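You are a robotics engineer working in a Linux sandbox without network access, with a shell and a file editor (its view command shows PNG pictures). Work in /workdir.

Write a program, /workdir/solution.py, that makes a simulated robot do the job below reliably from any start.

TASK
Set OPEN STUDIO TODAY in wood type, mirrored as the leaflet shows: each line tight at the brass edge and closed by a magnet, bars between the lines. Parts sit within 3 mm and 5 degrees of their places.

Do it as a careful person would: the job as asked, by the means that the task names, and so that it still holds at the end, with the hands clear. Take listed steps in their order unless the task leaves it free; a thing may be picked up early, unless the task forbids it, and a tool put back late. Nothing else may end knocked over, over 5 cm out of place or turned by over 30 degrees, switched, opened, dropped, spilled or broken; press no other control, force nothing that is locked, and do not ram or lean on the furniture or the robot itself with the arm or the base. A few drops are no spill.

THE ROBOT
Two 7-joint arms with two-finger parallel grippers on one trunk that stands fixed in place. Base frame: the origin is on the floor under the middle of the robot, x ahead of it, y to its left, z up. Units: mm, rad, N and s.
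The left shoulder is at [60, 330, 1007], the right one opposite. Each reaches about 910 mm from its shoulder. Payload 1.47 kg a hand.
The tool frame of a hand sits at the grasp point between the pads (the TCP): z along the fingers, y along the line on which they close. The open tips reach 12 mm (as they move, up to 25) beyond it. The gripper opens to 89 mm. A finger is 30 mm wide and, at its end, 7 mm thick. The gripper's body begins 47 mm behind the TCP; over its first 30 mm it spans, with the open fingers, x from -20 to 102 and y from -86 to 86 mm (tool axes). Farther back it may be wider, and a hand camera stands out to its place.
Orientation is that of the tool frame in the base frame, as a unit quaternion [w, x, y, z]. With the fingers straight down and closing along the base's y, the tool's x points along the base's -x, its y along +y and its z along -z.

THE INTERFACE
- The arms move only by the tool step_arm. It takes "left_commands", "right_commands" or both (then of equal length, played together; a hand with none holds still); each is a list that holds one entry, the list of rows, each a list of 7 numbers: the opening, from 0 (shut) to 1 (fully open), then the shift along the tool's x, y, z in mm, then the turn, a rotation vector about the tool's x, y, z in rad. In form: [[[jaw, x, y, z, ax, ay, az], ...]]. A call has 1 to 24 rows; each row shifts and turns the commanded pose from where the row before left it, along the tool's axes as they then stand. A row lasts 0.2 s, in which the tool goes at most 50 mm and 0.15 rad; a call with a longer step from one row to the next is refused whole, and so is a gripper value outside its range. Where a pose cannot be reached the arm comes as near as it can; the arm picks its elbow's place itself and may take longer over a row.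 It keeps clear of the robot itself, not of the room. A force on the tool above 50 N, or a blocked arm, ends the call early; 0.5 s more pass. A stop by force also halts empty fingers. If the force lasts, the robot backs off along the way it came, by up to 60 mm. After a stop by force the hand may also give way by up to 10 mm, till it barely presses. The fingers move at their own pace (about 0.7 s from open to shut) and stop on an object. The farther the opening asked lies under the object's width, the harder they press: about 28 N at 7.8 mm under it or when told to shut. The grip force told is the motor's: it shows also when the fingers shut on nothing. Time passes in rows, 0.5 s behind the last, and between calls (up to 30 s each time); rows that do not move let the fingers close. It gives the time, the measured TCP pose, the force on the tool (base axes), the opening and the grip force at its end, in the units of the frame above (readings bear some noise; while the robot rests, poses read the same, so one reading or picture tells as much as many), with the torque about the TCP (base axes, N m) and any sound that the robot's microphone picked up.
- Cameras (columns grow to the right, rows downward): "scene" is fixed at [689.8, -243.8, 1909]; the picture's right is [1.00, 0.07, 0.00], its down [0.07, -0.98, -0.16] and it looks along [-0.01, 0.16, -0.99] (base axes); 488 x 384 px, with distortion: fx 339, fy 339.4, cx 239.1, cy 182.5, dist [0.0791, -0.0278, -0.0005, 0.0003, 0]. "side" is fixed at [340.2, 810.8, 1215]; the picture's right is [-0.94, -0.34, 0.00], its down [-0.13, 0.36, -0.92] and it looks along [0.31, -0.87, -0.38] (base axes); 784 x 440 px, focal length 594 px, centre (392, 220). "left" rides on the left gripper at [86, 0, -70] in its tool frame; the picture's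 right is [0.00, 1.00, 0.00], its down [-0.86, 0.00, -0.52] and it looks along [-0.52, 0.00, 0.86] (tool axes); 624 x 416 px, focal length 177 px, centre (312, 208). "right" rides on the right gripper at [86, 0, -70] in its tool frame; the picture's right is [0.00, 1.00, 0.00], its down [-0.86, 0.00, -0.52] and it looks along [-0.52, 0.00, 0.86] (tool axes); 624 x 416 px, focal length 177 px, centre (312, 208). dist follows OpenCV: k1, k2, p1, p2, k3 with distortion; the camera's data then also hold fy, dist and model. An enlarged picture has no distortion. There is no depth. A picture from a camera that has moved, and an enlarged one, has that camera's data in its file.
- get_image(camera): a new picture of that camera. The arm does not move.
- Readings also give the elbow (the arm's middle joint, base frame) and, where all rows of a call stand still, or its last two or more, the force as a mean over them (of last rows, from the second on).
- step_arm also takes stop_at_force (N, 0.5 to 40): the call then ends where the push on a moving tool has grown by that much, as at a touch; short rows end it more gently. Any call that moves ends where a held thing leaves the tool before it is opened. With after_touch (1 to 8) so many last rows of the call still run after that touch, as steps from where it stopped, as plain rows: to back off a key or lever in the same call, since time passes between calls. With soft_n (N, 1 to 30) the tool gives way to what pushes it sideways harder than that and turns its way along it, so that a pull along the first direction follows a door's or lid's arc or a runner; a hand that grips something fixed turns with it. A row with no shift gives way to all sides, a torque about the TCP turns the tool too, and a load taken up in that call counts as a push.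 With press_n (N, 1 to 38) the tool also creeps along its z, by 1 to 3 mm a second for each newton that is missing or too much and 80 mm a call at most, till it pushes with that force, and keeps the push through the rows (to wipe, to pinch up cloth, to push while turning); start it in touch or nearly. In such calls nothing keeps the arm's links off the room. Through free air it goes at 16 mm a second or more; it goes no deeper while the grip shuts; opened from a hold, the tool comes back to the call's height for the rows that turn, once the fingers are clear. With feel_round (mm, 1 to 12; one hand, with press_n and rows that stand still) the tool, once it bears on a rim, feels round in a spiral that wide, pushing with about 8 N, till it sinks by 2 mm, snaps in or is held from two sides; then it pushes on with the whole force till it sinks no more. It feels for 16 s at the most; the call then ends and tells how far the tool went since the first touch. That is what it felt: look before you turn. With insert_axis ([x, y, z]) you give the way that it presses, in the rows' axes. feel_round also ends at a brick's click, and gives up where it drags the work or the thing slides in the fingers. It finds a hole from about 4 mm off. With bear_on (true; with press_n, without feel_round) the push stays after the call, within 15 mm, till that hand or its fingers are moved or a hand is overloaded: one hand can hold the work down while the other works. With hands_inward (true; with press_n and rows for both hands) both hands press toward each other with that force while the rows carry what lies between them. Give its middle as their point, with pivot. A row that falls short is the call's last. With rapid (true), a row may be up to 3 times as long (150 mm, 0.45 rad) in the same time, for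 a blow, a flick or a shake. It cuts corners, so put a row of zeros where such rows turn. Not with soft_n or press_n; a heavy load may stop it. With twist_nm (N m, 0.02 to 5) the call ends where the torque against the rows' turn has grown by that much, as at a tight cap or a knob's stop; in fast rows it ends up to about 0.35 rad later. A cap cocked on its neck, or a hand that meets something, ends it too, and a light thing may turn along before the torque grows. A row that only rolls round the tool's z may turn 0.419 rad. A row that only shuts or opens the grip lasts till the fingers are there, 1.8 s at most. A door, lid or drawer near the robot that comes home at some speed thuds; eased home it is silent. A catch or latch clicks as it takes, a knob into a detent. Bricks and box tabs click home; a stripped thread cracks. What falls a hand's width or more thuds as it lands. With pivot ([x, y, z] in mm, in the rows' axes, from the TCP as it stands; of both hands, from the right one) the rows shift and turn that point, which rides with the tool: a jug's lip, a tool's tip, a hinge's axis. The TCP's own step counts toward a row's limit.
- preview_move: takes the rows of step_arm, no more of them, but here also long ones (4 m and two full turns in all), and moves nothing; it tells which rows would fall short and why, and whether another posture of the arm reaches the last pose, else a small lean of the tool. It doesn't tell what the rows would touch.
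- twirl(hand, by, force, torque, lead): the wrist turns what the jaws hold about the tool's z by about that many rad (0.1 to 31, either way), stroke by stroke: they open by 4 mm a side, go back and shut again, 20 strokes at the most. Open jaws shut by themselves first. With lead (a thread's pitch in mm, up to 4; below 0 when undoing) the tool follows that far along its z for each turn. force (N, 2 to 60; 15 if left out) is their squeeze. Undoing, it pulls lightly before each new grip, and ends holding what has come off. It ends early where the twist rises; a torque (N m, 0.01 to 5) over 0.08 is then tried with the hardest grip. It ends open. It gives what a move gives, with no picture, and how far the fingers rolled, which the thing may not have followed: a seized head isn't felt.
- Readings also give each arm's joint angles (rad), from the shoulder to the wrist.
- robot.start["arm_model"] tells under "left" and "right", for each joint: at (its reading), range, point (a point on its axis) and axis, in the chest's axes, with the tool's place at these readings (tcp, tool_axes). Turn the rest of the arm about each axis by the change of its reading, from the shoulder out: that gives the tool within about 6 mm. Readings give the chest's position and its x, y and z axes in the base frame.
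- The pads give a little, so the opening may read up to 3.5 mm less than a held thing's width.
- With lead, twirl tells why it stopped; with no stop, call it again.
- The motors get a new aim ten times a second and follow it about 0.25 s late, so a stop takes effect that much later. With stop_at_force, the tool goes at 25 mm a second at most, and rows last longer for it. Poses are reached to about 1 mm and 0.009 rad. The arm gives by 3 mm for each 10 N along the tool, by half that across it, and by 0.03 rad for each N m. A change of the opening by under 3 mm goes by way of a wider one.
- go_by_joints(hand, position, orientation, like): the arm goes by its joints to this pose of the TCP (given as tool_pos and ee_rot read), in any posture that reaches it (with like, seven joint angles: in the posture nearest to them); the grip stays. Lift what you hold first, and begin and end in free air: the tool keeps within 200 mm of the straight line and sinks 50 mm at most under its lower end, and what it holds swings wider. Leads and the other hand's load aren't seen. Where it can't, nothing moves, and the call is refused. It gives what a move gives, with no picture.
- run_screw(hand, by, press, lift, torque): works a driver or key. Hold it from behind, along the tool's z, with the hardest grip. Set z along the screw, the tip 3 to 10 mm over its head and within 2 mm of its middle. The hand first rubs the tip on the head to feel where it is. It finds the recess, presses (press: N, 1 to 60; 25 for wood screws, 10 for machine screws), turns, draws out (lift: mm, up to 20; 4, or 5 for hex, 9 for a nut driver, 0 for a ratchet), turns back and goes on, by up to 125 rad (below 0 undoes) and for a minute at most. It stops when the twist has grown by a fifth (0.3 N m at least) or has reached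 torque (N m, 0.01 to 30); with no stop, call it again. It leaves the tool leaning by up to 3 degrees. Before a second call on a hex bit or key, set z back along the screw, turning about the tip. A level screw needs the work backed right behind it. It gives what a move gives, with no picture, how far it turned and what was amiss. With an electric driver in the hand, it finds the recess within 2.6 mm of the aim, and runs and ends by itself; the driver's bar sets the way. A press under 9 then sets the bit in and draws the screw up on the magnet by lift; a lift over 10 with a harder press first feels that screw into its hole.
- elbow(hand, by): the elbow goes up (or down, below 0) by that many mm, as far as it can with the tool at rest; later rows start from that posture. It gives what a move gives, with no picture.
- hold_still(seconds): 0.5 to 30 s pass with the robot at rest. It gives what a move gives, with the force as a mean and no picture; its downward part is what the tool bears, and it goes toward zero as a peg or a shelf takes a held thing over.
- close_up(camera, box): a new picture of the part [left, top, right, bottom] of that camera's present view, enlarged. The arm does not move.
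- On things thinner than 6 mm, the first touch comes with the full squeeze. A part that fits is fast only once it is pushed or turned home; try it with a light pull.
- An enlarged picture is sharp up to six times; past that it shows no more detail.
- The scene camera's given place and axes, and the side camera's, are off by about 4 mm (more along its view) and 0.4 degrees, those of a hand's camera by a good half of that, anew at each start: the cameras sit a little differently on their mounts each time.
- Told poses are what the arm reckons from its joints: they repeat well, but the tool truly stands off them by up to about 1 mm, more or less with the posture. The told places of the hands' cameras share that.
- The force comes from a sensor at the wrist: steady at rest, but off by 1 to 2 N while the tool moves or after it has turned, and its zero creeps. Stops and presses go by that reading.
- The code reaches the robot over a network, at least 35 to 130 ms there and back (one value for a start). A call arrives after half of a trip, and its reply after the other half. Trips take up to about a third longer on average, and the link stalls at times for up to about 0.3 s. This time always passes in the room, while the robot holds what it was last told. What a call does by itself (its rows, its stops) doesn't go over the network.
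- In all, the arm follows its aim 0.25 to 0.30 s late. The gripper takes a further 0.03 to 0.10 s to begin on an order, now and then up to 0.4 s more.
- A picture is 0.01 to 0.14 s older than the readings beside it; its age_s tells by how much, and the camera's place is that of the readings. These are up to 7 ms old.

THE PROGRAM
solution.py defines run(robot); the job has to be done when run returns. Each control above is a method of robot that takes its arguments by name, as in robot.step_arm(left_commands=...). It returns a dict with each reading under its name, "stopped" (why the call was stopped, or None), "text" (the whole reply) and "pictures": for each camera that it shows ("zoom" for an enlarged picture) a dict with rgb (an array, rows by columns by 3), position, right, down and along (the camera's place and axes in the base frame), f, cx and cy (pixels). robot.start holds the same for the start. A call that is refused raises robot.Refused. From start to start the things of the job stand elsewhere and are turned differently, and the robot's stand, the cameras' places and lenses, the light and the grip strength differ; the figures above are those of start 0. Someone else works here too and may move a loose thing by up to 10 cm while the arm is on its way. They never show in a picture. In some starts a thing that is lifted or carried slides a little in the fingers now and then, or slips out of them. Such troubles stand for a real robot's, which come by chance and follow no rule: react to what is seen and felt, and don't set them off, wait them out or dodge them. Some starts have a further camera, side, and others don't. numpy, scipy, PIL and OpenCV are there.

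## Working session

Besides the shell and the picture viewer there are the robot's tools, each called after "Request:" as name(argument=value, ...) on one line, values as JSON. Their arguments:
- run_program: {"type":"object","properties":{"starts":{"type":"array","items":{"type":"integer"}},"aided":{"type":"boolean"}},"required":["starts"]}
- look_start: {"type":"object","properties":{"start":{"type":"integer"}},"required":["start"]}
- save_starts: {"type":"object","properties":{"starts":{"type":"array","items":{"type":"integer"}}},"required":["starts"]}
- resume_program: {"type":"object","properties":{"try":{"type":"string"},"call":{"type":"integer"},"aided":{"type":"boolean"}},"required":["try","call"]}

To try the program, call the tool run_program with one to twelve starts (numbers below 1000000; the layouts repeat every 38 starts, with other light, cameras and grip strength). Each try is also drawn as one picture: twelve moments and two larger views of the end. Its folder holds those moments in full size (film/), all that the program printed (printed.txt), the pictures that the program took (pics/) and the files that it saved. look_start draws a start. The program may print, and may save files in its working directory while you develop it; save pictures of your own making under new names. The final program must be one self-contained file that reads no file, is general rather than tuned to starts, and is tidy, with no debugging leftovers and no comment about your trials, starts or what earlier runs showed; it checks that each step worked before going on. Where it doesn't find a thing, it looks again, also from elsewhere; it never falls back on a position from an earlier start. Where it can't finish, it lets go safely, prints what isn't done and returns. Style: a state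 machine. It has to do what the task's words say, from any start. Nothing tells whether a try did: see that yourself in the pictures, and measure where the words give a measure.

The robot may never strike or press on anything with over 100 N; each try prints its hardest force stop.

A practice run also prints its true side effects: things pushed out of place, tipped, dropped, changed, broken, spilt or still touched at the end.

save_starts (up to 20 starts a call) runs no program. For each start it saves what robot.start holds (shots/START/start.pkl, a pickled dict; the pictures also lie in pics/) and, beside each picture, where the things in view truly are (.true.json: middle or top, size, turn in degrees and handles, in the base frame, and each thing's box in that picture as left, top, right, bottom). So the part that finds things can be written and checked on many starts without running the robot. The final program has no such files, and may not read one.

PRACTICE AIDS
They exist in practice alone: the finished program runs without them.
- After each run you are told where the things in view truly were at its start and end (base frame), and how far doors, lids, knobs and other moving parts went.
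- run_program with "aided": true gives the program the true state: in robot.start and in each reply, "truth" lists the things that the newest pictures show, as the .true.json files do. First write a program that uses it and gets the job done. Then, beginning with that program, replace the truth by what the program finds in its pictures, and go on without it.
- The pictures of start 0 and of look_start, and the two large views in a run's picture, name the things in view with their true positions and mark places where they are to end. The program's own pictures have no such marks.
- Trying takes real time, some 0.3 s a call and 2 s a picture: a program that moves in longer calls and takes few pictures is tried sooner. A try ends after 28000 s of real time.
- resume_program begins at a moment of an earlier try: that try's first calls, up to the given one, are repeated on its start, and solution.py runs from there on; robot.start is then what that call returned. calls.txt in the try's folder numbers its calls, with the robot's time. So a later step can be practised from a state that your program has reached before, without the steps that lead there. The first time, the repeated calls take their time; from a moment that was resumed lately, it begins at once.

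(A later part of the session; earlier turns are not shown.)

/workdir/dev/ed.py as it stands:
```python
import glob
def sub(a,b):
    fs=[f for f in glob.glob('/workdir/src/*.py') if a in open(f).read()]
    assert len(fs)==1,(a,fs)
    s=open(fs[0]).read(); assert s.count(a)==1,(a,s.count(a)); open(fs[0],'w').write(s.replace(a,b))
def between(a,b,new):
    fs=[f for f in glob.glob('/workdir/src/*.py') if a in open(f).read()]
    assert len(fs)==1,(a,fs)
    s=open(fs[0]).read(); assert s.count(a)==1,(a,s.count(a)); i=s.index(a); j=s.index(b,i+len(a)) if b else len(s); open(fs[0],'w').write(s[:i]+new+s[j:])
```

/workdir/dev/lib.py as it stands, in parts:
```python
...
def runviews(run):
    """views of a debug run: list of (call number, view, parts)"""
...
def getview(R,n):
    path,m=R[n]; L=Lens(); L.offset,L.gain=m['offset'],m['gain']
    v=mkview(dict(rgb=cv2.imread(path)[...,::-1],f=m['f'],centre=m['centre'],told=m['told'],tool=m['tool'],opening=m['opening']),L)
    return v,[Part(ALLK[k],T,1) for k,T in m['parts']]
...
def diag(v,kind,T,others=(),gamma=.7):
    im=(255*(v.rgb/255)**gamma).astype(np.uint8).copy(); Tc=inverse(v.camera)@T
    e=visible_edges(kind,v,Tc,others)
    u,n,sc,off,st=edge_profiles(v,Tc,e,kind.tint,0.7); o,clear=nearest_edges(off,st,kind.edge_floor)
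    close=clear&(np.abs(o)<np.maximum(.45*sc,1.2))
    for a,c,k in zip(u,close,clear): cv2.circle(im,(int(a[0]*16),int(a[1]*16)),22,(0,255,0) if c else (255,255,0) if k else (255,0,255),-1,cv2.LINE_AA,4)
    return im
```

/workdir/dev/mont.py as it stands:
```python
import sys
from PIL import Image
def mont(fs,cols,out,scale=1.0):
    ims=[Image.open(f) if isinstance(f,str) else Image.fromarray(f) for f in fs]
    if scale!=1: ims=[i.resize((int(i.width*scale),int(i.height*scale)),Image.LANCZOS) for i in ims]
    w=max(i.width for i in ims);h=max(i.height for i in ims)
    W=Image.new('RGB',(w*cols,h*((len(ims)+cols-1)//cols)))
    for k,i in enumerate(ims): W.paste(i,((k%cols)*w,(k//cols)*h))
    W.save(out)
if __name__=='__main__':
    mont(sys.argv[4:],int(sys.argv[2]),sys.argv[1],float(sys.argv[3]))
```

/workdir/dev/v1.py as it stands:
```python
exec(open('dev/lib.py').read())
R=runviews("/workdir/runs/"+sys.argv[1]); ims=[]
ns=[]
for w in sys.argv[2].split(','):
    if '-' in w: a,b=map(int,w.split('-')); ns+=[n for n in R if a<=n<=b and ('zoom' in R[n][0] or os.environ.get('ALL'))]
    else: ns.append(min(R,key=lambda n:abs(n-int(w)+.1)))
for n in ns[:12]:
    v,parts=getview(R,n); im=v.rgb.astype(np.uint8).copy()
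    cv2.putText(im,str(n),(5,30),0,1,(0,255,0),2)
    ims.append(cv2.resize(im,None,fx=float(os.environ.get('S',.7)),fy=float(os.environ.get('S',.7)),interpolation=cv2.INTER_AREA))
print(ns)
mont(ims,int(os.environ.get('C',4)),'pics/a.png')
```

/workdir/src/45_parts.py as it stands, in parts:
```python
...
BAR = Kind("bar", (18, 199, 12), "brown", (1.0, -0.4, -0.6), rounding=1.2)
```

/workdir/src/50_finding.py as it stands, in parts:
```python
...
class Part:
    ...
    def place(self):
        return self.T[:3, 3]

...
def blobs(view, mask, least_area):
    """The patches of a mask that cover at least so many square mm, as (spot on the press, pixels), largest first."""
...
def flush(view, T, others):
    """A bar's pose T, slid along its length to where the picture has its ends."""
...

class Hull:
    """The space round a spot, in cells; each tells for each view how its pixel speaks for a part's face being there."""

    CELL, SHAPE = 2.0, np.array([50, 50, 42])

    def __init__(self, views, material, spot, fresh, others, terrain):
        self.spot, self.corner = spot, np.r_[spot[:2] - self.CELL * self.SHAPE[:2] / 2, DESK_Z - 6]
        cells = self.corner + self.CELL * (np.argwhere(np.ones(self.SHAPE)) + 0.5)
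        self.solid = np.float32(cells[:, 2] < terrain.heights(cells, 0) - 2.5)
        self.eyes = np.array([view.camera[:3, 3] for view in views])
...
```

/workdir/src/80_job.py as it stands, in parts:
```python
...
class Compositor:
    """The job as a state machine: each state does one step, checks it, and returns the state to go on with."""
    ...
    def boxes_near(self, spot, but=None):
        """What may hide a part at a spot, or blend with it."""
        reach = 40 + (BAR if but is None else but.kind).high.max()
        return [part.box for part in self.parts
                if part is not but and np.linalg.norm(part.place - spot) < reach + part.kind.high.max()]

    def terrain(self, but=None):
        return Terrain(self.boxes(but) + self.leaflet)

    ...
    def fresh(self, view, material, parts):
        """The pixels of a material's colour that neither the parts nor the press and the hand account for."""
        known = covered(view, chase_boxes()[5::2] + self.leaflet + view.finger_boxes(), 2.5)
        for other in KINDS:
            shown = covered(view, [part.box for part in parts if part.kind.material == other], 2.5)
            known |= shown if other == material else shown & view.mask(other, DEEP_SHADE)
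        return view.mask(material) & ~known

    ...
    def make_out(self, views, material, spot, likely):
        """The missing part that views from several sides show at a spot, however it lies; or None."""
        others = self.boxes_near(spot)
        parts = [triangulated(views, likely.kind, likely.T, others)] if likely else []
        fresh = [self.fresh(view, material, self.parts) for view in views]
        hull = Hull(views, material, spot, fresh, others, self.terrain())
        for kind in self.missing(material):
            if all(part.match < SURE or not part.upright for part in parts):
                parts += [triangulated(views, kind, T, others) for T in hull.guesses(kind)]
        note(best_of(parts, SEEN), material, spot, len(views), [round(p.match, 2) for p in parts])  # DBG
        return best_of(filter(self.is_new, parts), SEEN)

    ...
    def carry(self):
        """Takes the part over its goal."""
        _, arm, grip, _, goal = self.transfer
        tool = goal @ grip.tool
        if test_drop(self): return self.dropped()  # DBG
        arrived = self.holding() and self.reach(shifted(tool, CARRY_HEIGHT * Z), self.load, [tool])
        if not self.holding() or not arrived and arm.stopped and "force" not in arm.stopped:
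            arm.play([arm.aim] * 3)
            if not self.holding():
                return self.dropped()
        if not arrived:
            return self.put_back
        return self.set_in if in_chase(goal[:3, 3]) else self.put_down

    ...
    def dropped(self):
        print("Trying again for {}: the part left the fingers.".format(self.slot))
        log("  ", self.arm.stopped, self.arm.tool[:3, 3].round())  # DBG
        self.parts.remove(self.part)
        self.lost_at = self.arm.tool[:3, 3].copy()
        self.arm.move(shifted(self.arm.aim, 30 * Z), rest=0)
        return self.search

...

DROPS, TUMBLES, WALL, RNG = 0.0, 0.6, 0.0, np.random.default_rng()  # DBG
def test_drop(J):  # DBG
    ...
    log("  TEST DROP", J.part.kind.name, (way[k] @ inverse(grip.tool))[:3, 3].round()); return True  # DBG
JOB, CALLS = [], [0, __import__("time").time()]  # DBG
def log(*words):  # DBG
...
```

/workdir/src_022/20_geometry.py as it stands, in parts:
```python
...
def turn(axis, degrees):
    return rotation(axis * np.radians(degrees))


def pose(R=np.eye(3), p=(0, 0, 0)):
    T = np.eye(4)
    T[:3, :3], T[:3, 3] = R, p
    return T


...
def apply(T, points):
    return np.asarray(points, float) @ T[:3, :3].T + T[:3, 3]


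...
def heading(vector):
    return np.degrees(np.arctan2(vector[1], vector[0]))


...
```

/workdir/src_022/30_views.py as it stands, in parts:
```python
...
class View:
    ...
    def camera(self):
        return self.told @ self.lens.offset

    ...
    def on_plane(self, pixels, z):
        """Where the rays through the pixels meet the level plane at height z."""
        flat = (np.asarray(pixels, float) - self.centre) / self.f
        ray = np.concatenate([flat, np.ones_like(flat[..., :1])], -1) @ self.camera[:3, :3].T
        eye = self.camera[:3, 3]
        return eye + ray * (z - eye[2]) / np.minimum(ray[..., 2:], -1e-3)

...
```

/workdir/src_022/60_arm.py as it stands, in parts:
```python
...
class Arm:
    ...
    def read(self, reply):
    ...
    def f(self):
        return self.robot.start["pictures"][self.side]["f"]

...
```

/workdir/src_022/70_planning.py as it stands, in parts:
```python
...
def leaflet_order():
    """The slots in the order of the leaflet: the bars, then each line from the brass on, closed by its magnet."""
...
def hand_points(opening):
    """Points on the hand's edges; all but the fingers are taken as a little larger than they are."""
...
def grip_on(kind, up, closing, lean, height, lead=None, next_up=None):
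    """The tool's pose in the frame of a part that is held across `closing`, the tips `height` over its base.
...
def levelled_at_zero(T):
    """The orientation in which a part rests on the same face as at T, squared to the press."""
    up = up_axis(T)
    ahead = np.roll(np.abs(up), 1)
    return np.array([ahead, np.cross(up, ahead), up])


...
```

View /workdir/runs/024_start66/film.png

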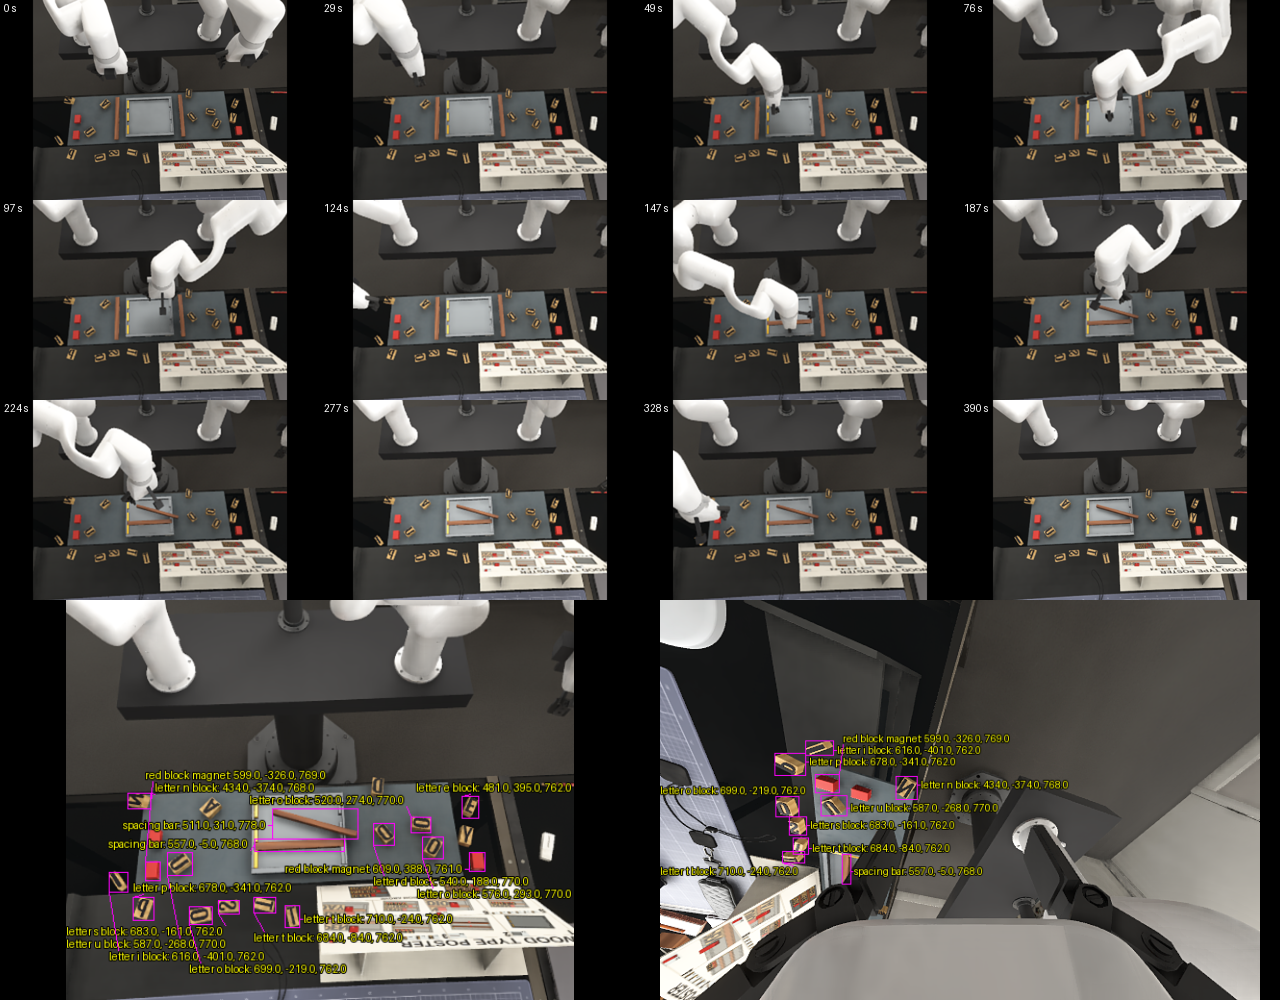

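```bash
cd /workdir && S=.75 C=3 python dev/v1.py 024_start66 124,127,139,165,244,288 && sed -n 60,361p src/70_planning.py
```

```text
[124, 127, 139, 165, 244, 288]
    CORNER, SHAPE = np.array([-260, -700]), np.array([760, 1400])

    def __init__(self, boxes):
        heights = np.full(self.SHAPE, DESK_Z, np.float32)
        bed = (np.eye(4), (-BED_HALF[0], -BED_HALF[1], DESK_Z), (*BED_HALF, BED_Z))
        floor = (np.eye(4), (-CHASE_OUTER[0], -CHASE_OUTER[1], BED_Z), (*CHASE_OUTER, 0))
        solids = [apply(T, corners(low, high)) for T, low, high in [bed, floor] + chase_boxes() + boxes]
        for points in sorted(solids, key=lambda points: points[:, 2].max()):
            cells = np.round(points[:, :2] - self.CORNER).astype(np.int32)[:, ::-1].copy()
            cv2.fillConvexPoly(heights, cv2.convexHull(cells), float(points[:, 2].max()))
        self.widened = {0: heights}

    def heights(self, points, margin):
        """The height of the tallest thing within a margin of each point."""
        if margin not in self.widened:
            disc = cv2.getStructuringElement(cv2.MORPH_ELLIPSE, (2 * margin + 1,) * 2)
            self.widened[margin] = cv2.dilate(self.widened[0], disc)
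        i, j = np.clip(np.round(points[:, :2] - self.CORNER), 0, self.SHAPE - 1).astype(int).T
        return self.widened[margin][i, j]

    def headroom(self, points, margin):
        """How far the points stay above all that lies within a margin of them."""
        return float((points[:, 2] - self.heights(points, margin)).min())

    def admits(self, T, opening, margin, headroom=0.7):
        return self.headroom(apply(T, hand_points(round(opening))), margin) >= headroom

    def free_spots(self, count):
        """Spots on the bed with room round them, the roomiest and nearest to the chase first."""
        room = cv2.distanceTransform(np.uint8(self.widened[0] <= BED_Z), cv2.DIST_L2, 5)
        grid = np.array(list(product(range(-80, 81, 10), range(-320, 321, 10))))
        room = room[tuple((grid - self.CORNER).T)]
        spots = []
        for k in np.argsort(np.abs(grid) @ [0.01, 0.03] - np.minimum(room, 46)):
            if room[k] > 30 and all(np.linalg.norm(grid[k] - spot) > 55 for spot in spots):
                spots.append(grid[k])
        return spots[:count]


class Grip:
    """The tool's pose in the frame of a held part. A skewed grip comes at an angle, and turns the part as it shuts."""

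    def __init__(self, tool, width, cost=0.0, skew=0.0, span=None):
        self.tool, self.width, self.cost, self.skew = tool, width, cost, turn(Z, skew)
        self.span = width if span is None else span

    def at(self, T):
        """The tool's pose for taking a part that rests at T."""
        return pose(self.skew @ T[:3, :3], T[:3, 3]) @ self.tool


Transfer = namedtuple("Transfer", "cost arm grip gap goal")
PAD = np.array(list(product(np.linspace(-PAD_HALF_WIDTH, PAD_HALF_WIDTH, 21), [0], np.linspace(-30, 0, 21))))
GAPS = ((7.0, 3, 0.0), (4.0, 2, 1.0), (2.5, 1, 3.0))
RELEASE_GAP = 2.5
BACK_OFF = pose(p=(0, 0, -25))


def grip_on(kind, up, closing, lean, height, lead=None, next_up=None):
    """The tool's pose in the frame of a part that is held across `closing`, the tips `height` over its base.

    The fingers stay behind the face `lead`, which is to meet a neighbour, and clear of the ground
    when the part is put down with next_up on top.
    """
    side = np.cross(closing, -up)
    R = np.c_[side, closing, -up] @ turn(Y, lean)
    pad = PAD @ R.T
    tip = up * (height - kind.high @ np.abs(up) - (pad @ up).min())
    level = (pad + tip) @ up - kind.body_high @ np.abs(up)
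    tip = tip - side * (pad[level < 0] @ side).mean()
    if lead is not None:
        tip = tip - lead * max(0.0, ((pad + tip)[level < 7] @ lead).max() + 2.0 - kind.high @ np.abs(lead))
    if next_up is not None:
        base = (corners(kind.low, kind.high) @ next_up).min()
        tip = tip + side / (side @ next_up) * max(0.0, base + 2.5 - ((pad + tip) @ next_up).min())
    width = float(kind.size @ np.abs(closing))
    return pose(R, tip - R[:, 2] * tip_reach(width - 2)), width


def grips(kind, start, goal):
    """The grips with which a part could be taken from the pose start to the pose goal, the best first."""
    leads = {tuple(-np.round(T[1, :3])) for T in (start, goal) if channel_of(kind, T) is not None}
    up, next_up = up_axis(start), goal[2, :3]
    if len(leads) > 1:
        return []
    if up @ next_up < 0.9:
        return tipping_grips(kind, tuple(up), tuple(next_up.round(3)))
    return line_grips(kind, *leads) if leads else free_grips(kind, tuple(up), not in_chase(goal[:3, 3]))


def closings(kind, *normals):
    """The part's axes, square to all the normals, across which the fingers reach."""
    return [axis for axis in np.vstack([np.eye(3), -np.eye(3)])
            if np.abs(np.array(normals) @ axis).max() < 0.1 and kind.size @ np.abs(axis) < 60]


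def by_cost(grips):
    return sorted(grips, key=lambda grip: grip.cost)


@lru_cache(None)
def line_grips(kind, lead):
    """Grips that keep the fingers over the bars, and behind the face that meets the neighbour in the line."""
    top = kind.body_high[2] + kind.high[2]
    return by_cost(Grip(*grip_on(kind, Z, closing, lean, top - depth, np.array(lead)), cost + (lean / 15) ** 2)
                   for closing in closings(kind, Z, lead) for lean in range(-30, 31, 5)
                   for depth, cost in ((9.0, 0.0), (6.8, 1.0)))


@lru_cache(None)
def free_grips(kind, up, may_skew):
    """Grips at any height and lean, for a part that stays on the face that it rests on."""
    up, found = np.array(up), []
    top = (kind.body_high + kind.high) @ np.abs(up)
    heights = ((0.25, 0), (0.6, 1), (0.75, 3))
    for closing, lean, (share, cost) in product(closings(kind, up), range(-50, 51, 10), heights):
        tool, width = grip_on(kind, up, closing, lean, share * top)
        for skew in (0, 18, -18, 32, -32) if may_skew else (0,):
            span = kind.size @ np.abs(turn(up, skew) @ closing)
            if span < 60:
                found.append(Grip(tool, width, cost + (lean / 25) ** 2 + abs(skew) ** 0.5, skew, span))
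    return by_cost(found)


@lru_cache(None)
def tipping_grips(kind, up, next_up):
    """Leaning grips with which a part can be put down on its next face."""
    up, next_up = np.array(up), np.array(next_up)
    found = []
    for closing, lean in product(closings(kind, up, next_up), (20, 25, 30, 50, 55, 60)):
        sense = np.sign(np.cross(closing, up) @ next_up)
        found.append(Grip(*grip_on(kind, up, closing, sense * lean, 2.5, next_up=next_up), abs(lean - 40) / 10))
    return by_cost(found)


def any_grips(kind, start):
    """Grips from above on a part that lies anyhow, down to a nip on one corner; the more pad on it, the better."""
    found = []
    places = np.array(list(product(range(-21, 22, 3), [0], np.arange(-20, 13, 2.5))))
    for closing, angle in product(closings(kind, 0 * Z), range(0, 360, 15)):
        side = turn(closing, angle) @ np.roll(np.abs(closing), 1)
        R, width = np.c_[side, closing, np.cross(side, closing)], float(kind.size @ np.abs(closing))
        lean = np.degrees(np.arccos(np.clip(-start[2, :3] @ R[:, 2], -1, 1)))
        if lean < 50:
            pads = (places[:, None] + PAD) @ R.T
            shares = np.all((pads > kind.body_low + 0.5) & (pads < kind.body_high - 0.5), -1).mean(1)
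            found += [Grip(pose(R, R @ (place - tip_reach(width - 2) * Z)), width, 0.6 / share + (lean / 30) ** 2)
                      for place, share in zip(places, shares) if share > 0.045]
    return by_cost(found)


def dragging_grips(kind, start):
    """Poses of the shut fingers on top of a part that rests at the pose start."""
    top = apply(start, kind.high * up_axis(start))
    for lean, yaw, shift in product((0, 20, 40), range(0, 360, 30), (0 * X, 5 * X, -5 * X, 5 * Y, -5 * Y)):
        R = tool_down(heading(start[:3, np.abs(start[2, :3]).argmin()]) + yaw, lean)
        contact = R @ (-PAD_HALF_WIDTH * np.sign(lean), 0, tip_reach(0))
        yield Grip(inverse(start) @ pose(R, top + shift - contact), 0.0, lean / 10 + np.abs(shift).sum() / 5)


class Planner:
    """Finds the easiest way to take one part somewhere, directly or by way of a free spot on the bed."""

    def __init__(self, arms, terrain, beside_lines, setbacks):
        self.arms, self.terrain, self.beside_lines, self.setbacks = arms, terrain, beside_lines, setbacks
        self._picks = {}

    def pick(self, kind, start, grip):
        """The widest gap between the fingers and the part that there is room for, and what it costs each arm."""
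        tool = grip.at(start)
        key = tool.round(2).tobytes()
        if key not in self._picks:
            strains = [max(arm.strain(T) for T in (tool, shifted(tool @ BACK_OFF, 30 * Z)))
                       + self.setbacks.cost(arm, tool) for arm in self.arms]
            terrain, gaps = ((self.terrain, GAPS) if channel_of(kind, start) is None
                             else (self.beside_lines, ((RELEASE_GAP, 0, 0.0),)))
            fitting = ((gap, cost + np.array(strains)) for gap, margin, cost in gaps if min(strains) < np.inf
                       and all(terrain.admits(T, grip.span + 2 * gap, margin) for T in (tool, tool @ BACK_OFF))
                       and terrain.admits(tool, grip.width, margin))
            self._picks[key] = next(fitting, (0.0, np.full(len(self.arms), np.inf)))
        return self._picks[key]

    def can_release(self, kind, goal, grip):
        tool, opening = goal @ grip.tool, grip.width + 2 * RELEASE_GAP
        if in_chase(goal[:3, 3]):
            return self.beside_lines.admits(shifted(tool, 3 * Z), opening, 0)
        fits = self.terrain.headroom(apply(goal, kind.body.points), 4) > -1
        return fits and self.terrain.admits(tool, opening + 3, 2)

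    def direct(self, kind, start, goals, choice=None):
        """The cheapest single transfer from the start to one of the goals, or None; choice lists the grips to use."""
        best = None
        for goal in goals:
            for grip in grips(kind, start, goal) if choice is None else choice:
                if best and grip.cost >= best.cost:
                    break
                gap, costs = self.pick(kind, start, grip)
                tool = goal @ grip.tool
                for arm, cost in zip(self.arms, costs + grip.cost):
                    if cost < (best.cost if best else np.inf):
                        cost += max(arm.strain(tool), arm.strain(shifted(tool, 45 * Z)))
                        if cost < (best.cost if best else np.inf) and self.can_release(kind, goal, grip):
                            best = Transfer(cost, arm, grip, gap, goal)
        return best

    def resting_poses(self, kind, attitude):
        """Poses on the free spots of the bed, in every direction."""
        for spot, yaw in product(self.terrain.free_spots(5), range(0, 360, 30)):
            R = turn(Z, yaw) @ attitude
            yield pose(R, (*spot, BED_Z + kind.high @ np.abs(R[2])))

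    def aside(self, kind, start, then=None):
        """The cheapest transfer to a free spot, with the cost then(pose) of going on from there counted in."""
        best = None
        for goal in self.resting_poses(kind, levelled_at_zero(start)):
            first = self.direct(kind, start, [goal])
            if first and (best is None or first.cost + DETOUR < best.cost):
                second = then(goal) if then else first._replace(cost=0.0)
                if second and (best is None or first.cost + DETOUR + second.cost < best.cost):
                    best = first._replace(cost=first.cost + DETOUR + second.cost)
        return best

    def to_slot(self, part, goals):
        """The next transfer on an upright part's way to its slot, or None."""
        best = self.direct(part.kind, part.T, goals)
        if best and best.cost < DETOUR + 1:
            return best
        detour = self.aside(part.kind, part.T, lambda T: self.direct(part.kind, T, goals))
        return cheapest([best, detour])

    def tip_up(self, kind, start):
        """A transfer that turns a fallen part by a quarter toward upright; the last degrees it falls by itself."""
        up = up_axis(start)
        next_up = Z if up[2] == 0 else X
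        top = np.cos(np.radians(10)) * next_up + np.sin(np.radians(10)) * up
        axis = np.cross(up, next_up)
        return self.direct(kind, start, self.resting_poses(kind, np.array([axis, np.cross(top, axis), top])))

    def to_upright(self, part):
        """The next transfer on a fallen part's way to standing upright, or None."""
        return self.tip_up(part.kind, part.T) or self.aside(part.kind, part.T, lambda T: self.tip_up(part.kind, T))

    def extract(self, part):
        """A transfer to a free spot with any grip that there is room for, ending upright if it can; or None."""
        kind, start = part.kind, part.T
        choice = list(islice((grip for grip in any_grips(kind, start) if self.pick(kind, start, grip)[0]), 60))
        upright, alike = (self.direct(kind, start, self.resting_poses(kind, attitude), choice)
                          for attitude in (np.eye(3), levelled_at_zero(start)))
        return cheapest([upright, alike and alike._replace(cost=alike.cost + 2.0)])

    def drag(self, part):
        """A way to slide a part that the fingers cannot get round to where they can, or None."""
        kind, plans = part.kind, []
        for length, way in product((15, 30, 60), (turn(Z, yaw) @ X for yaw in range(0, 360, 45))):
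            track = [shifted(part.T, step * way) for step in range(5, length + 1, 5)]
            if all(self.terrain.headroom(apply(T, kind.body.points), 0) > -3 for T in track) and any(
                    self.pick(kind, track[-1], grip)[0] for grip in free_grips(kind, tuple(up_axis(part.T)), False)):
                for grip in dragging_grips(kind, part.T):
                    (gap, first), (_, last) = (self.pick(kind, T, grip) for T in (part.T, track[-1]))
                    plans += [Transfer(grip.cost + cost + length / 10, arm, grip, gap, track[-1])
                              for arm, cost in zip(self.arms, first + last) if cost < np.inf]
        return cheapest(plans)


DETOUR = 4.0


def levelled_at_zero(T):
    """The orientation in which a part rests on the same face as at T, squared to the press."""
    up = up_axis(T)
    ahead = np.roll(np.abs(up), 1)
    return np.array([ahead, np.cross(up, ahead), up])


def cheapest(transfers):
    return min(filter(None, transfers), key=lambda transfer: transfer.cost, default=None)


class Setbacks:
    """The tool poses at which something went wrong; they and their like are chosen less readily."""

    def __init__(self):
        self.poses = []

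    def add(self, arm, tool):
        self.poses.append((arm, tool))

    def cost(self, arm, tool):
        return 3.0 * sum(other is arm and distance(T, tool) < 25 and degrees_between(T, tool) < 25
                         for other, T in self.poses)


SIGHT = np.array([-0.2, 0.0, 0.98])


def lookouts(arm, terrain, spot, reach, leans=(0, 15, 30, 45, -15), rolls=(0, 45, -45, 90, -90, 135, -135)):
    """Tool poses from which the hand's camera has a spot in clear view, at the given reach."""
    for lean, roll in product(leans, rolls):
        R = tool_down(heading(spot - arm.shoulder) + roll, lean)
        T = pose(R, spot - R @ (CAMERA_IN_TOOL[:3, 3] + reach * SIGHT))
        if arm.strain(T) < 4 and terrain.admits(T, FULL_OPENING, 10, 15):
            yield T
```

View /workdir/pics/a.png

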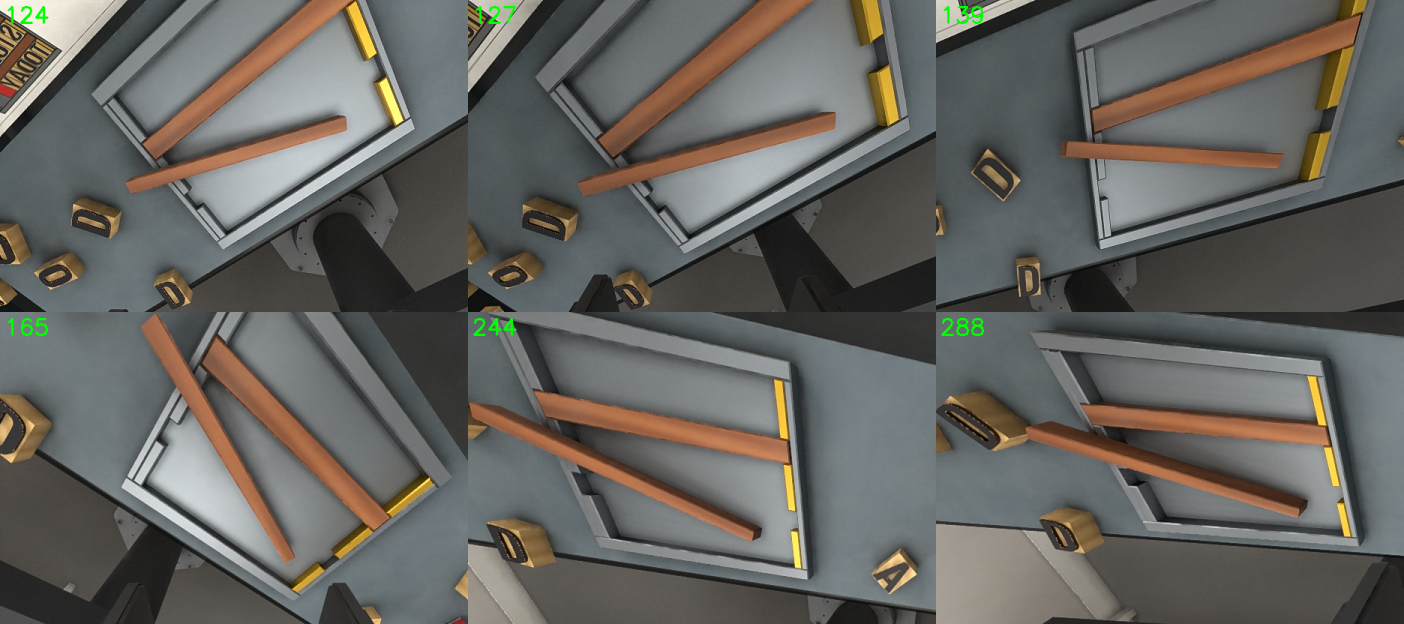

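```bash
cd /workdir && sed -n 1,58p src/60_arm.py; grep -n "def hand_boxes" -A22 src/*.py | grep -v "^src/60"; python - <<'EOF'
exec(open('dev/lib.py').read())
for height in (4.5,8,11):
  tool,w=grip_on(BAR,X,Z,0,height)
  for tilt in (30,35,40,45,50,55,60):
    R=turn(Y,tilt)@levelled_at_zero(pose(turn(Y,-90)))@np.eye(3)
    R=turn(Y,tilt)@turn(Y,-90)
    T=pose(R,(0,0,BAR.high@np.abs(R[2])))
    out=[]
    for op in (12,17,20,26):
        P=hand_points(op); z=apply(T@tool,P)[:,2]; k=z.argmin(); f=P[:,2]>0
        out.append('%5.1f(z%4.0f) tip %4.1f'%(z.min(),P[k,2],z[f].min()))
    print(height,tilt,*out)
EOF
```

```text
# --------------------------------------------------------------------------- the arms

def tip_reach(opening):
    """How far the finger tips reach beyond the TCP."""
    return float(np.interp(opening, *TIP_REACH))


SEEN_HAND_BOXES = 7


def hand_boxes(opening):
    """The hand as boxes (low corner, high corner) in the tool's frame; its camera sees the first few."""
    inner, tip = opening / 2, tip_reach(opening)
    sided = [((-PAD_HALF_WIDTH, inner, tip - 46), (PAD_HALF_WIDTH, inner + PAD_THICKNESS, tip)),
             ((-8, inner, tip - 50), (8, inner + 15, tip - 3)),
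             ((-15, inner, -60), (15, max(inner + 32, 60), tip - 48))]
    boxes = sided + [((lo[0], -hi[1], lo[2]), (hi[0], -lo[1], hi[2])) for lo, hi in sided]
    return boxes + [((-21, -62, -100), (21, 62, -46)), ((-15, -86, -90), (15, 86, -52)),
                    ((-38, -62, -150), (38, 62, -95)), ((20, -22, -110), (104, 22, -47)),
                    ((-48, -48, -290), (48, 48, -150))]


def tool_down(yaw, lean=0.0):
    """Fingers down and the camera toward `yaw`; a positive lean swings the tips toward the camera's side."""
    return turn(Z, yaw) @ turn(X, 180) @ turn(Y, lean)


class Arm:
    """One arm: its commanded pose, its newest readings and its camera, in the press's frame once that is known."""

    def __init__(self, robot, side):
        self.robot, self.side = robot, side
        self.base = np.eye(4)
        self.lens = Lens()
        self.jaw = 1.0
        self.read(robot.start)
        self.aim = self.tool

    def adopt(self, T):
        """Reckons all poses in the frame T from now on."""
        self.base, self.aim, self.tool = (inverse(T) @ old for old in (self.base, self.aim, self.tool))

    @property
    def shoulder(self):
        return apply(self.base, SHOULDERS[self.side])

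    @property
    def rest_pose(self):
        outward = np.sign(SHOULDERS[self.side][1])
        return self.base @ pose(tool_down(70 * outward), SHOULDERS[self.side] + [290, 170 * outward, 30])

    @property
    def resting(self):
        return distance(self.tool, self.rest_pose) < 40

    def read(self, reply):
4.5 30  -1.0(z  22) tip -1.0  -2.4(z  22) tip -2.4  -3.2(z  22) tip -3.2  -4.6(z  22) tip -4.6
4.5 35  -2.5(z  22) tip -2.5  -4.0(z  22) tip -4.0  -4.9(z  22) tip -4.9  -6.6(z  22) tip -6.6
4.5 40  -3.9(z  22) tip -3.9  -5.6(z  22) tip -5.6  -6.6(z  22) tip -6.6  -8.5(z  22) tip -8.5
4.5 45  -6.7(z -19) tip -5.3  -7.2(z  22) tip -7.2  -8.3(z  22) tip -8.3 -10.3(z  22) tip -10.3
4.5 50 -14.8(z -48) tip -6.7 -14.8(z -48) tip -8.7 -14.8(z -48) tip -9.9 -14.8(z -48) tip -12.1
4.5 55 -24.6(z -48) tip -8.0 -24.6(z -48) tip -10.1 -24.6(z -48) tip -11.4 -24.6(z -48) tip -13.8
4.5 60 -34.2(z -48) tip -9.3 -34.2(z -48) tip -11.5 -34.2(z -48) tip -12.8 -34.2(z -48) tip -15.4
8 30   2.0(z  22) tip  2.0   0.6(z  22) tip  0.6  -0.2(z  22) tip -0.2  -1.6(z  22) tip -1.6
8 35   0.4(z  22) tip  0.4  -1.2(z  22) tip -1.2  -2.1(z  22) tip -2.1  -3.7(z  22) tip -3.7
8 40  -1.3(z  22) tip -1.3  -2.9(z  22) tip -2.9  -4.0(z  22) tip -4.0  -5.8(z  22) tip -5.8
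8 45  -4.3(z -19) tip -2.9  -4.7(z  22) tip -4.7  -5.8(z  22) tip -5.8  -7.9(z  22) tip -7.9
8 50 -12.6(z -48) tip -4.4 -12.6(z -48) tip -6.4 -12.6(z -48) tip -7.6 -12.6(z -48) tip -9.9
8 55 -22.6(z -48) tip -6.0 -22.6(z -48) tip -8.1 -22.6(z -48) tip -9.4 -22.6(z -48) tip -11.8
8 60 -32.5(z -48) tip -7.5 -32.5(z -48) tip -9.7 -32.5(z -48) tip -11.1 -32.5(z -48) tip -13.6
11 30   4.6(z  22) tip  4.6   3.2(z  22) tip  3.2   2.4(z  22) tip  2.4   1.0(z  22) tip  1.0
11 35   2.8(z  22) tip  2.8   1.3(z  22) tip  1.3   0.4(z  22) tip  0.4  -1.3(z  22) tip -1.3
11 40   1.0(z  22) tip  1.0  -0.6(z  22) tip -0.6  -1.7(z  22) tip -1.7  -3.5(z  22) tip -3.5
11 45  -2.2(z -19) tip -0.7  -2.6(z  22) tip -2.6  -3.7(z  22) tip -3.7  -5.7(z  22) tip -5.7
11 50 -10.7(z -48) tip -2.5 -10.7(z -48) tip -4.5 -10.7(z -48) tip -5.7 -10.7(z -48) tip -7.9
11 55 -20.9(z -48) tip -4.3 -20.9(z -48) tip -6.4 -20.9(z -48) tip -7.7 -20.9(z -48) tip -10.1
11 60 -31.0(z -48) tip -6.0 -31.0(z -48) tip -8.2 -31.0(z -48) tip -9.6 -31.0(z -48) tip -12.1
```

```bash
cd /workdir && cp -r src src_024 && python - <<'EOF'
exec(open('dev/ed.py').read())
between("DROPS, TUMBLES, WALL, RNG","JOB, CALLS =","")
sub("        if test_drop(self): return self.dropped()  # DBG\n","")
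sub('''class Hull:
    """The space round''','''class BarLine:
    """The line near a spot along which the long patches of several views cross."""

    def __init__(self, views, spot, fresh, others):
        self.view, self.others = views[0], others
        planes = [(0.02 * Z, spot)]
        for view, mask in zip(views, fresh):
            blob = next((blob for seed, blob in blobs(view, mask, 600) if np.linalg.norm(seed - spot) < 90), None)
            if blob is not None:
                rays = view.on_plane(np.argwhere(blob)[::3, ::-1], spot[2]) - view.camera[:3, 3]
                planes.append((np.linalg.eigh(rays.T @ rays)[1][:, 0], view.camera[:3, 3]))
        normals, points = map(np.array, zip(*planes))
        self.way = np.linalg.eigh(normals.T @ normals)[1][:, 0]
        self.place = spot + np.linalg.lstsq(normals, (normals * (points - spot)).sum(1), rcond=None)[0] @ (
            np.eye(3) - np.outer(self.way, self.way))

    def guesses(self, _):
        """Poses of a bar along the line, rolled every way."""
        slope = np.degrees(np.arcsin(self.way[2]))
        R = turn(Z, heading(self.way) - 90) @ turn(X, slope)
        return [flush(self.view, pose(R @ turn(Y, roll), self.place), self.others) for roll in (0, 90, 45, -45)]


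class Hull:
    """The space round''')
sub('''        hull = Hull(views, material, spot, fresh, others, self.terrain())
''','''        hull = (BarLine(views, spot, fresh, others) if material == "brown"
                else Hull(views, material, spot, fresh, others, self.terrain()))
''')
EOF
cat > dev/t22.py <<'EOF'
exec(open('dev/lib.py').read())
R=runviews('/workdir/runs/024_start66')
globals()['note']=lambda p,m,s,*a: print('  ->',p,p and (round(p.match,2),p.place.round(1),p.T[2,:3].round(2),round(heading(p.T[:3,1]))),a)
ims=[]
for ns in ([127,139,244,288],[165,139,244,190],[127,232,336],[168,275,288,139],[127,244]):
    ns=[max(k for k in R if k<=n) for n in ns]
    vs=[getview(R,n)[0] for n in ns]; parts=getview(R,127)[1]
    print(ns,[v.camera[:3,3].round().tolist() for v in vs])
    J=Compositor.__new__(Compositor); J.parts=parts; J.leaflet=[]; J.surveys=0; J.slots=leaflet_order()
    spot=np.array([-20,33,6.])
    b=BarLine(vs,spot,[J.fresh(v,'brown',parts) for v in vs],J.boxes_near(spot)); print('  line',b.place.round(1),b.way.round(3))
    p=J.make_out(vs,'brown',spot,None)
    if p and len(ims)<8: ims+=[cv2.resize(diag(v,BAR,p.T,J.boxes_near(spot)),None,fx=.7,fy=.7,interpolation=cv2.INTER_AREA) for v in vs]
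mont(ims,4,'pics/a.png')
EOF
time python dev/t22.py; grep -h "^11 \|^12 .*press" runs/024_start66/log.txt
```

```text
[127, 139, 244, 288] [[15.0, 19.0, 201.0], [41.0, 181.0, 294.0], [43.0, -235.0, 298.0], [144.0, -265.0, 297.0]]
  line [-18.5  31.6  15.9] [0.341 0.936 0.083]
  -> bar at (-16, 37) (np.float64(0.92), array([-16.4,  36.9,  16.2]), array([-1.  ,  0.08, -0.04]), 70) (4, [np.float64(0.45), np.float64(0.92), np.float64(0.31), np.float64(0.3)])
[165, 139, 244, 190] [[13.0, 65.0, 205.0], [41.0, 181.0, 294.0], [43.0, -235.0, 298.0], [142.0, 212.0, 294.0]]
  line [-18.6  31.7  15.7] [0.341 0.937 0.077]
  -> bar at (-17, 37) (np.float64(0.97), array([-16.7,  36.6,  16.2]), array([-1.  ,  0.07, -0.04]), 70) (4, [np.float64(0.42), np.float64(0.97), np.float64(0.3), np.float64(0.22)])
[127, 232, 336] [[15.0, 19.0, 201.0], [42.0, 239.0, 293.0], [45.0, -293.0, 297.0]]
  line [-18.2  31.5  16.6] [0.34  0.938 0.075]
  -> bar at (-16, 37) (np.float64(0.93), array([-16.3,  36.8,  15.6]), array([-1.  ,  0.07, -0.02]), 70) (3, [np.float64(0.35), np.float64(0.93), np.float64(0.4), np.float64(0.28)])
[168, 275, 288, 139] [[194.0, -217.0, 206.0], [143.0, 269.0, 293.0], [144.0, -265.0, 297.0], [41.0, 181.0, 294.0]]
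  line [-18.6  31.6  16. ] [0.343 0.936 0.083]
  -> bar at (-16, 37) (np.float64(0.93), array([-16.4,  37.2,  16. ]), array([-1.  ,  0.07, -0.04]), 70) (4, [np.float64(0.31), np.float64(0.93), np.float64(0.37), np.float64(0.3)])
[127, 244] [[15.0, 19.0, 201.0], [43.0, -235.0, 298.0]]
  line [-18.9  31.8  14.8] [0.342 0.936 0.086]
  -> bar at (-17, 39) (np.float64(0.82), array([-17.4,  39.3,  11.4]), array([-0.98,  0.11, -0.15]), 70) (2, [np.float64(0.4), np.float64(0.82), np.float64(0.39), np.float64(0.34)])
12   29 press 530.700177136683 -7.490624454521409 [525.6  -4.6 760.8] 0.78 756
real	0m4.569s
user	0m4.556s
sys	0m0.123s
```

```bash
cd /workdir; ls; wc -l src/*.py; cat dev/build.sh; cat src/10_head.py src/20_geometry.py
```

```text
dev
pics
runs
shots
solution.py
src
src_017
src_018
src_019
src_021
src_022
src_024
start0
steps.txt
    38 src/10_head.py
    44 src/15_type.py
    85 src/20_geometry.py
   209 src/30_views.py
   164 src/40_press.py
   104 src/45_parts.py
   380 src/50_finding.py
   229 src/60_arm.py
   361 src/70_planning.py
   731 src/80_job.py
  2345 total
#!/bin/bash
# build.sh [final]
cd /workdir
if [ "$1" = final ]; then cat src/*.py | grep -v '# DBG$' | cat -s | python -c "
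import sys,re
s=sys.stdin.read()
s=re.sub(r'\n\n(?=(def |class |@|# -----))',r'\n\n\n',s)
s=re.sub(r'(# -----[^\n]*)\n\n\n',r'\1\n\n',s)
sys.stdout.write(s)" > solution.py
else cat src/*.py > solution.py; fi
python -c "import ast;ast.parse(open('solution.py').read())" && wc -l solution.py
"""Sets OPEN STUDIO TODAY in wood type, in the order that the leaflet shows.

Lengths are in mm. The press's frame has its origin in the middle of the chase's floor, its x toward
the first line and its y away from the brass edge. A part's frame has its origin in the part's middle,
its z toward the face and its y toward the head of the letter, or along a bar or magnet.
"""
from collections import Counter, namedtuple
from functools import lru_cache
from itertools import islice, product

import cv2
import numpy as np
from scipy.spatial.transform import Rotation

LINES = ("OPEN", "STUDIO", "TODAY")

# The press: a chase with a channel for each line, on a steel bed that lies on the desk.
WORK_HEIGHT = 762.0
BED_Z, DESK_Z = -4.0, -12.0
BED_HALF = (112.0, 355.0)
WALL_HEIGHT, CHAMFER = 12.0, 1.0
CHASE_INNER, CHASE_OUTER = (78.75, 100.0), (90.75, 106.0)
BRASS_Y = -92.0
PITCH = 58.5
TEETH = ((-78.75, -38.5), (-20.0, 20.0), (38.5, 78.75))
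LEAFLET_SLOPE, LEAFLET_HEIGHT = 1.5, 260.0

# The hands.
FULL_OPENING = 89.0
PAD_HALF_WIDTH, PAD_THICKNESS = 15.0, 7.0
TIP_REACH = ((0, 22, 33, 44, 55, 67, 78, 89), (24.3, 24.8, 24.4, 23.4, 21.7, 19.1, 16.0, 12.1))
CAMERA_IN_TOOL = np.array([[0.0, -0.8562, -0.5166, 86.0],
                           [1.0, 0.0, 0.0, 0.0],
                           [0.0, -0.5166, 0.8562, -70.0],
                           [0.0, 0.0, 0.0, 1.0]])
SHOULDERS = {"left": np.array([60.0, 330.0, 1007.0]), "right": np.array([60.0, -330.0, 1007.0])}
ARM_SPAN, WRIST_BACK, WRIST_ASIDE = 649.0, 247.0, 76.0
ELBOW_OUT, ELBOW_UP = (-2.4, 0.85, 2.3, 2.27, -0.6, 1.55, 1.3), (-0.5, -0.45, 0.0, 2.3, 0.0, 1.3, 0.7)


# --------------------------------------------------------------------------- geometry

X, Y, Z = np.eye(3)


def rotation(vector):
    return cv2.Rodrigues(np.asarray(vector, float))[0]


def rotation_vector(matrix):
    return Rotation.from_matrix(matrix).as_rotvec()


def turn(axis, degrees):
    return rotation(axis * np.radians(degrees))


def pose(R=np.eye(3), p=(0, 0, 0)):
    T = np.eye(4)
    T[:3, :3], T[:3, 3] = R, p
    return T


def inverse(T):
    return pose(T[:3, :3].T, -T[:3, :3].T @ T[:3, 3])


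def apply(T, points):
    return np.asarray(points, float) @ T[:3, :3].T + T[:3, 3]


def twist(x):
    """The pose of a shift x[:3] and a rotation vector x[3:6]."""
    return pose(rotation(x[3:6]), x[:3])


def shifted(T, shift):
    return pose(T[:3, :3], T[:3, 3] + shift)


def heading(vector):
    return np.degrees(np.arctan2(vector[1], vector[0]))


def wrapped(degrees):
    return (degrees + 180) % 360 - 180


def degrees_between(A, B):
    return np.degrees(np.arccos(np.clip((np.sum(A[:3, :3] * B[:3, :3]) - 1) / 2, -1, 1)))


def distance(A, B):
    return np.linalg.norm(A[:3, 3] - B[:3, 3])


def differ(A, B):
    return distance(A, B) > 0.01 or degrees_between(A, B) > 0.01


def corners(low, high):
    return np.array(list(product(*zip(low, high))), float)


def along(a, b, spacing):
    """Evenly spread points on the segment from a to b, its ends left out."""
    a, b = np.asarray(a, float), np.asarray(b, float)
    n = max(1, round(np.linalg.norm(b - a) / spacing))
    return a + (b - a) * ((np.arange(n) + 0.5) / n)[:, None]


def hidden(eye, points, boxes):
    """Which points lie behind one of the boxes, each given as (pose, low corner, high corner)."""
    result = np.zeros(len(points), bool)
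    for T, low, high in boxes:
        back = inverse(T)
        start = apply(back, points)
        ray = apply(back, eye) - start
        ray[np.abs(ray) < 1e-9] = 1e-9
        t0, t1 = (np.asarray(low) - start) / ray, (np.asarray(high) - start) / ray
        enter, leave = np.minimum(t0, t1).max(1), np.maximum(t0, t1).min(1)
        result |= (enter < leave) & (enter < 1) & (leave * np.linalg.norm(ray, axis=1) > 0.6)
    return result
```

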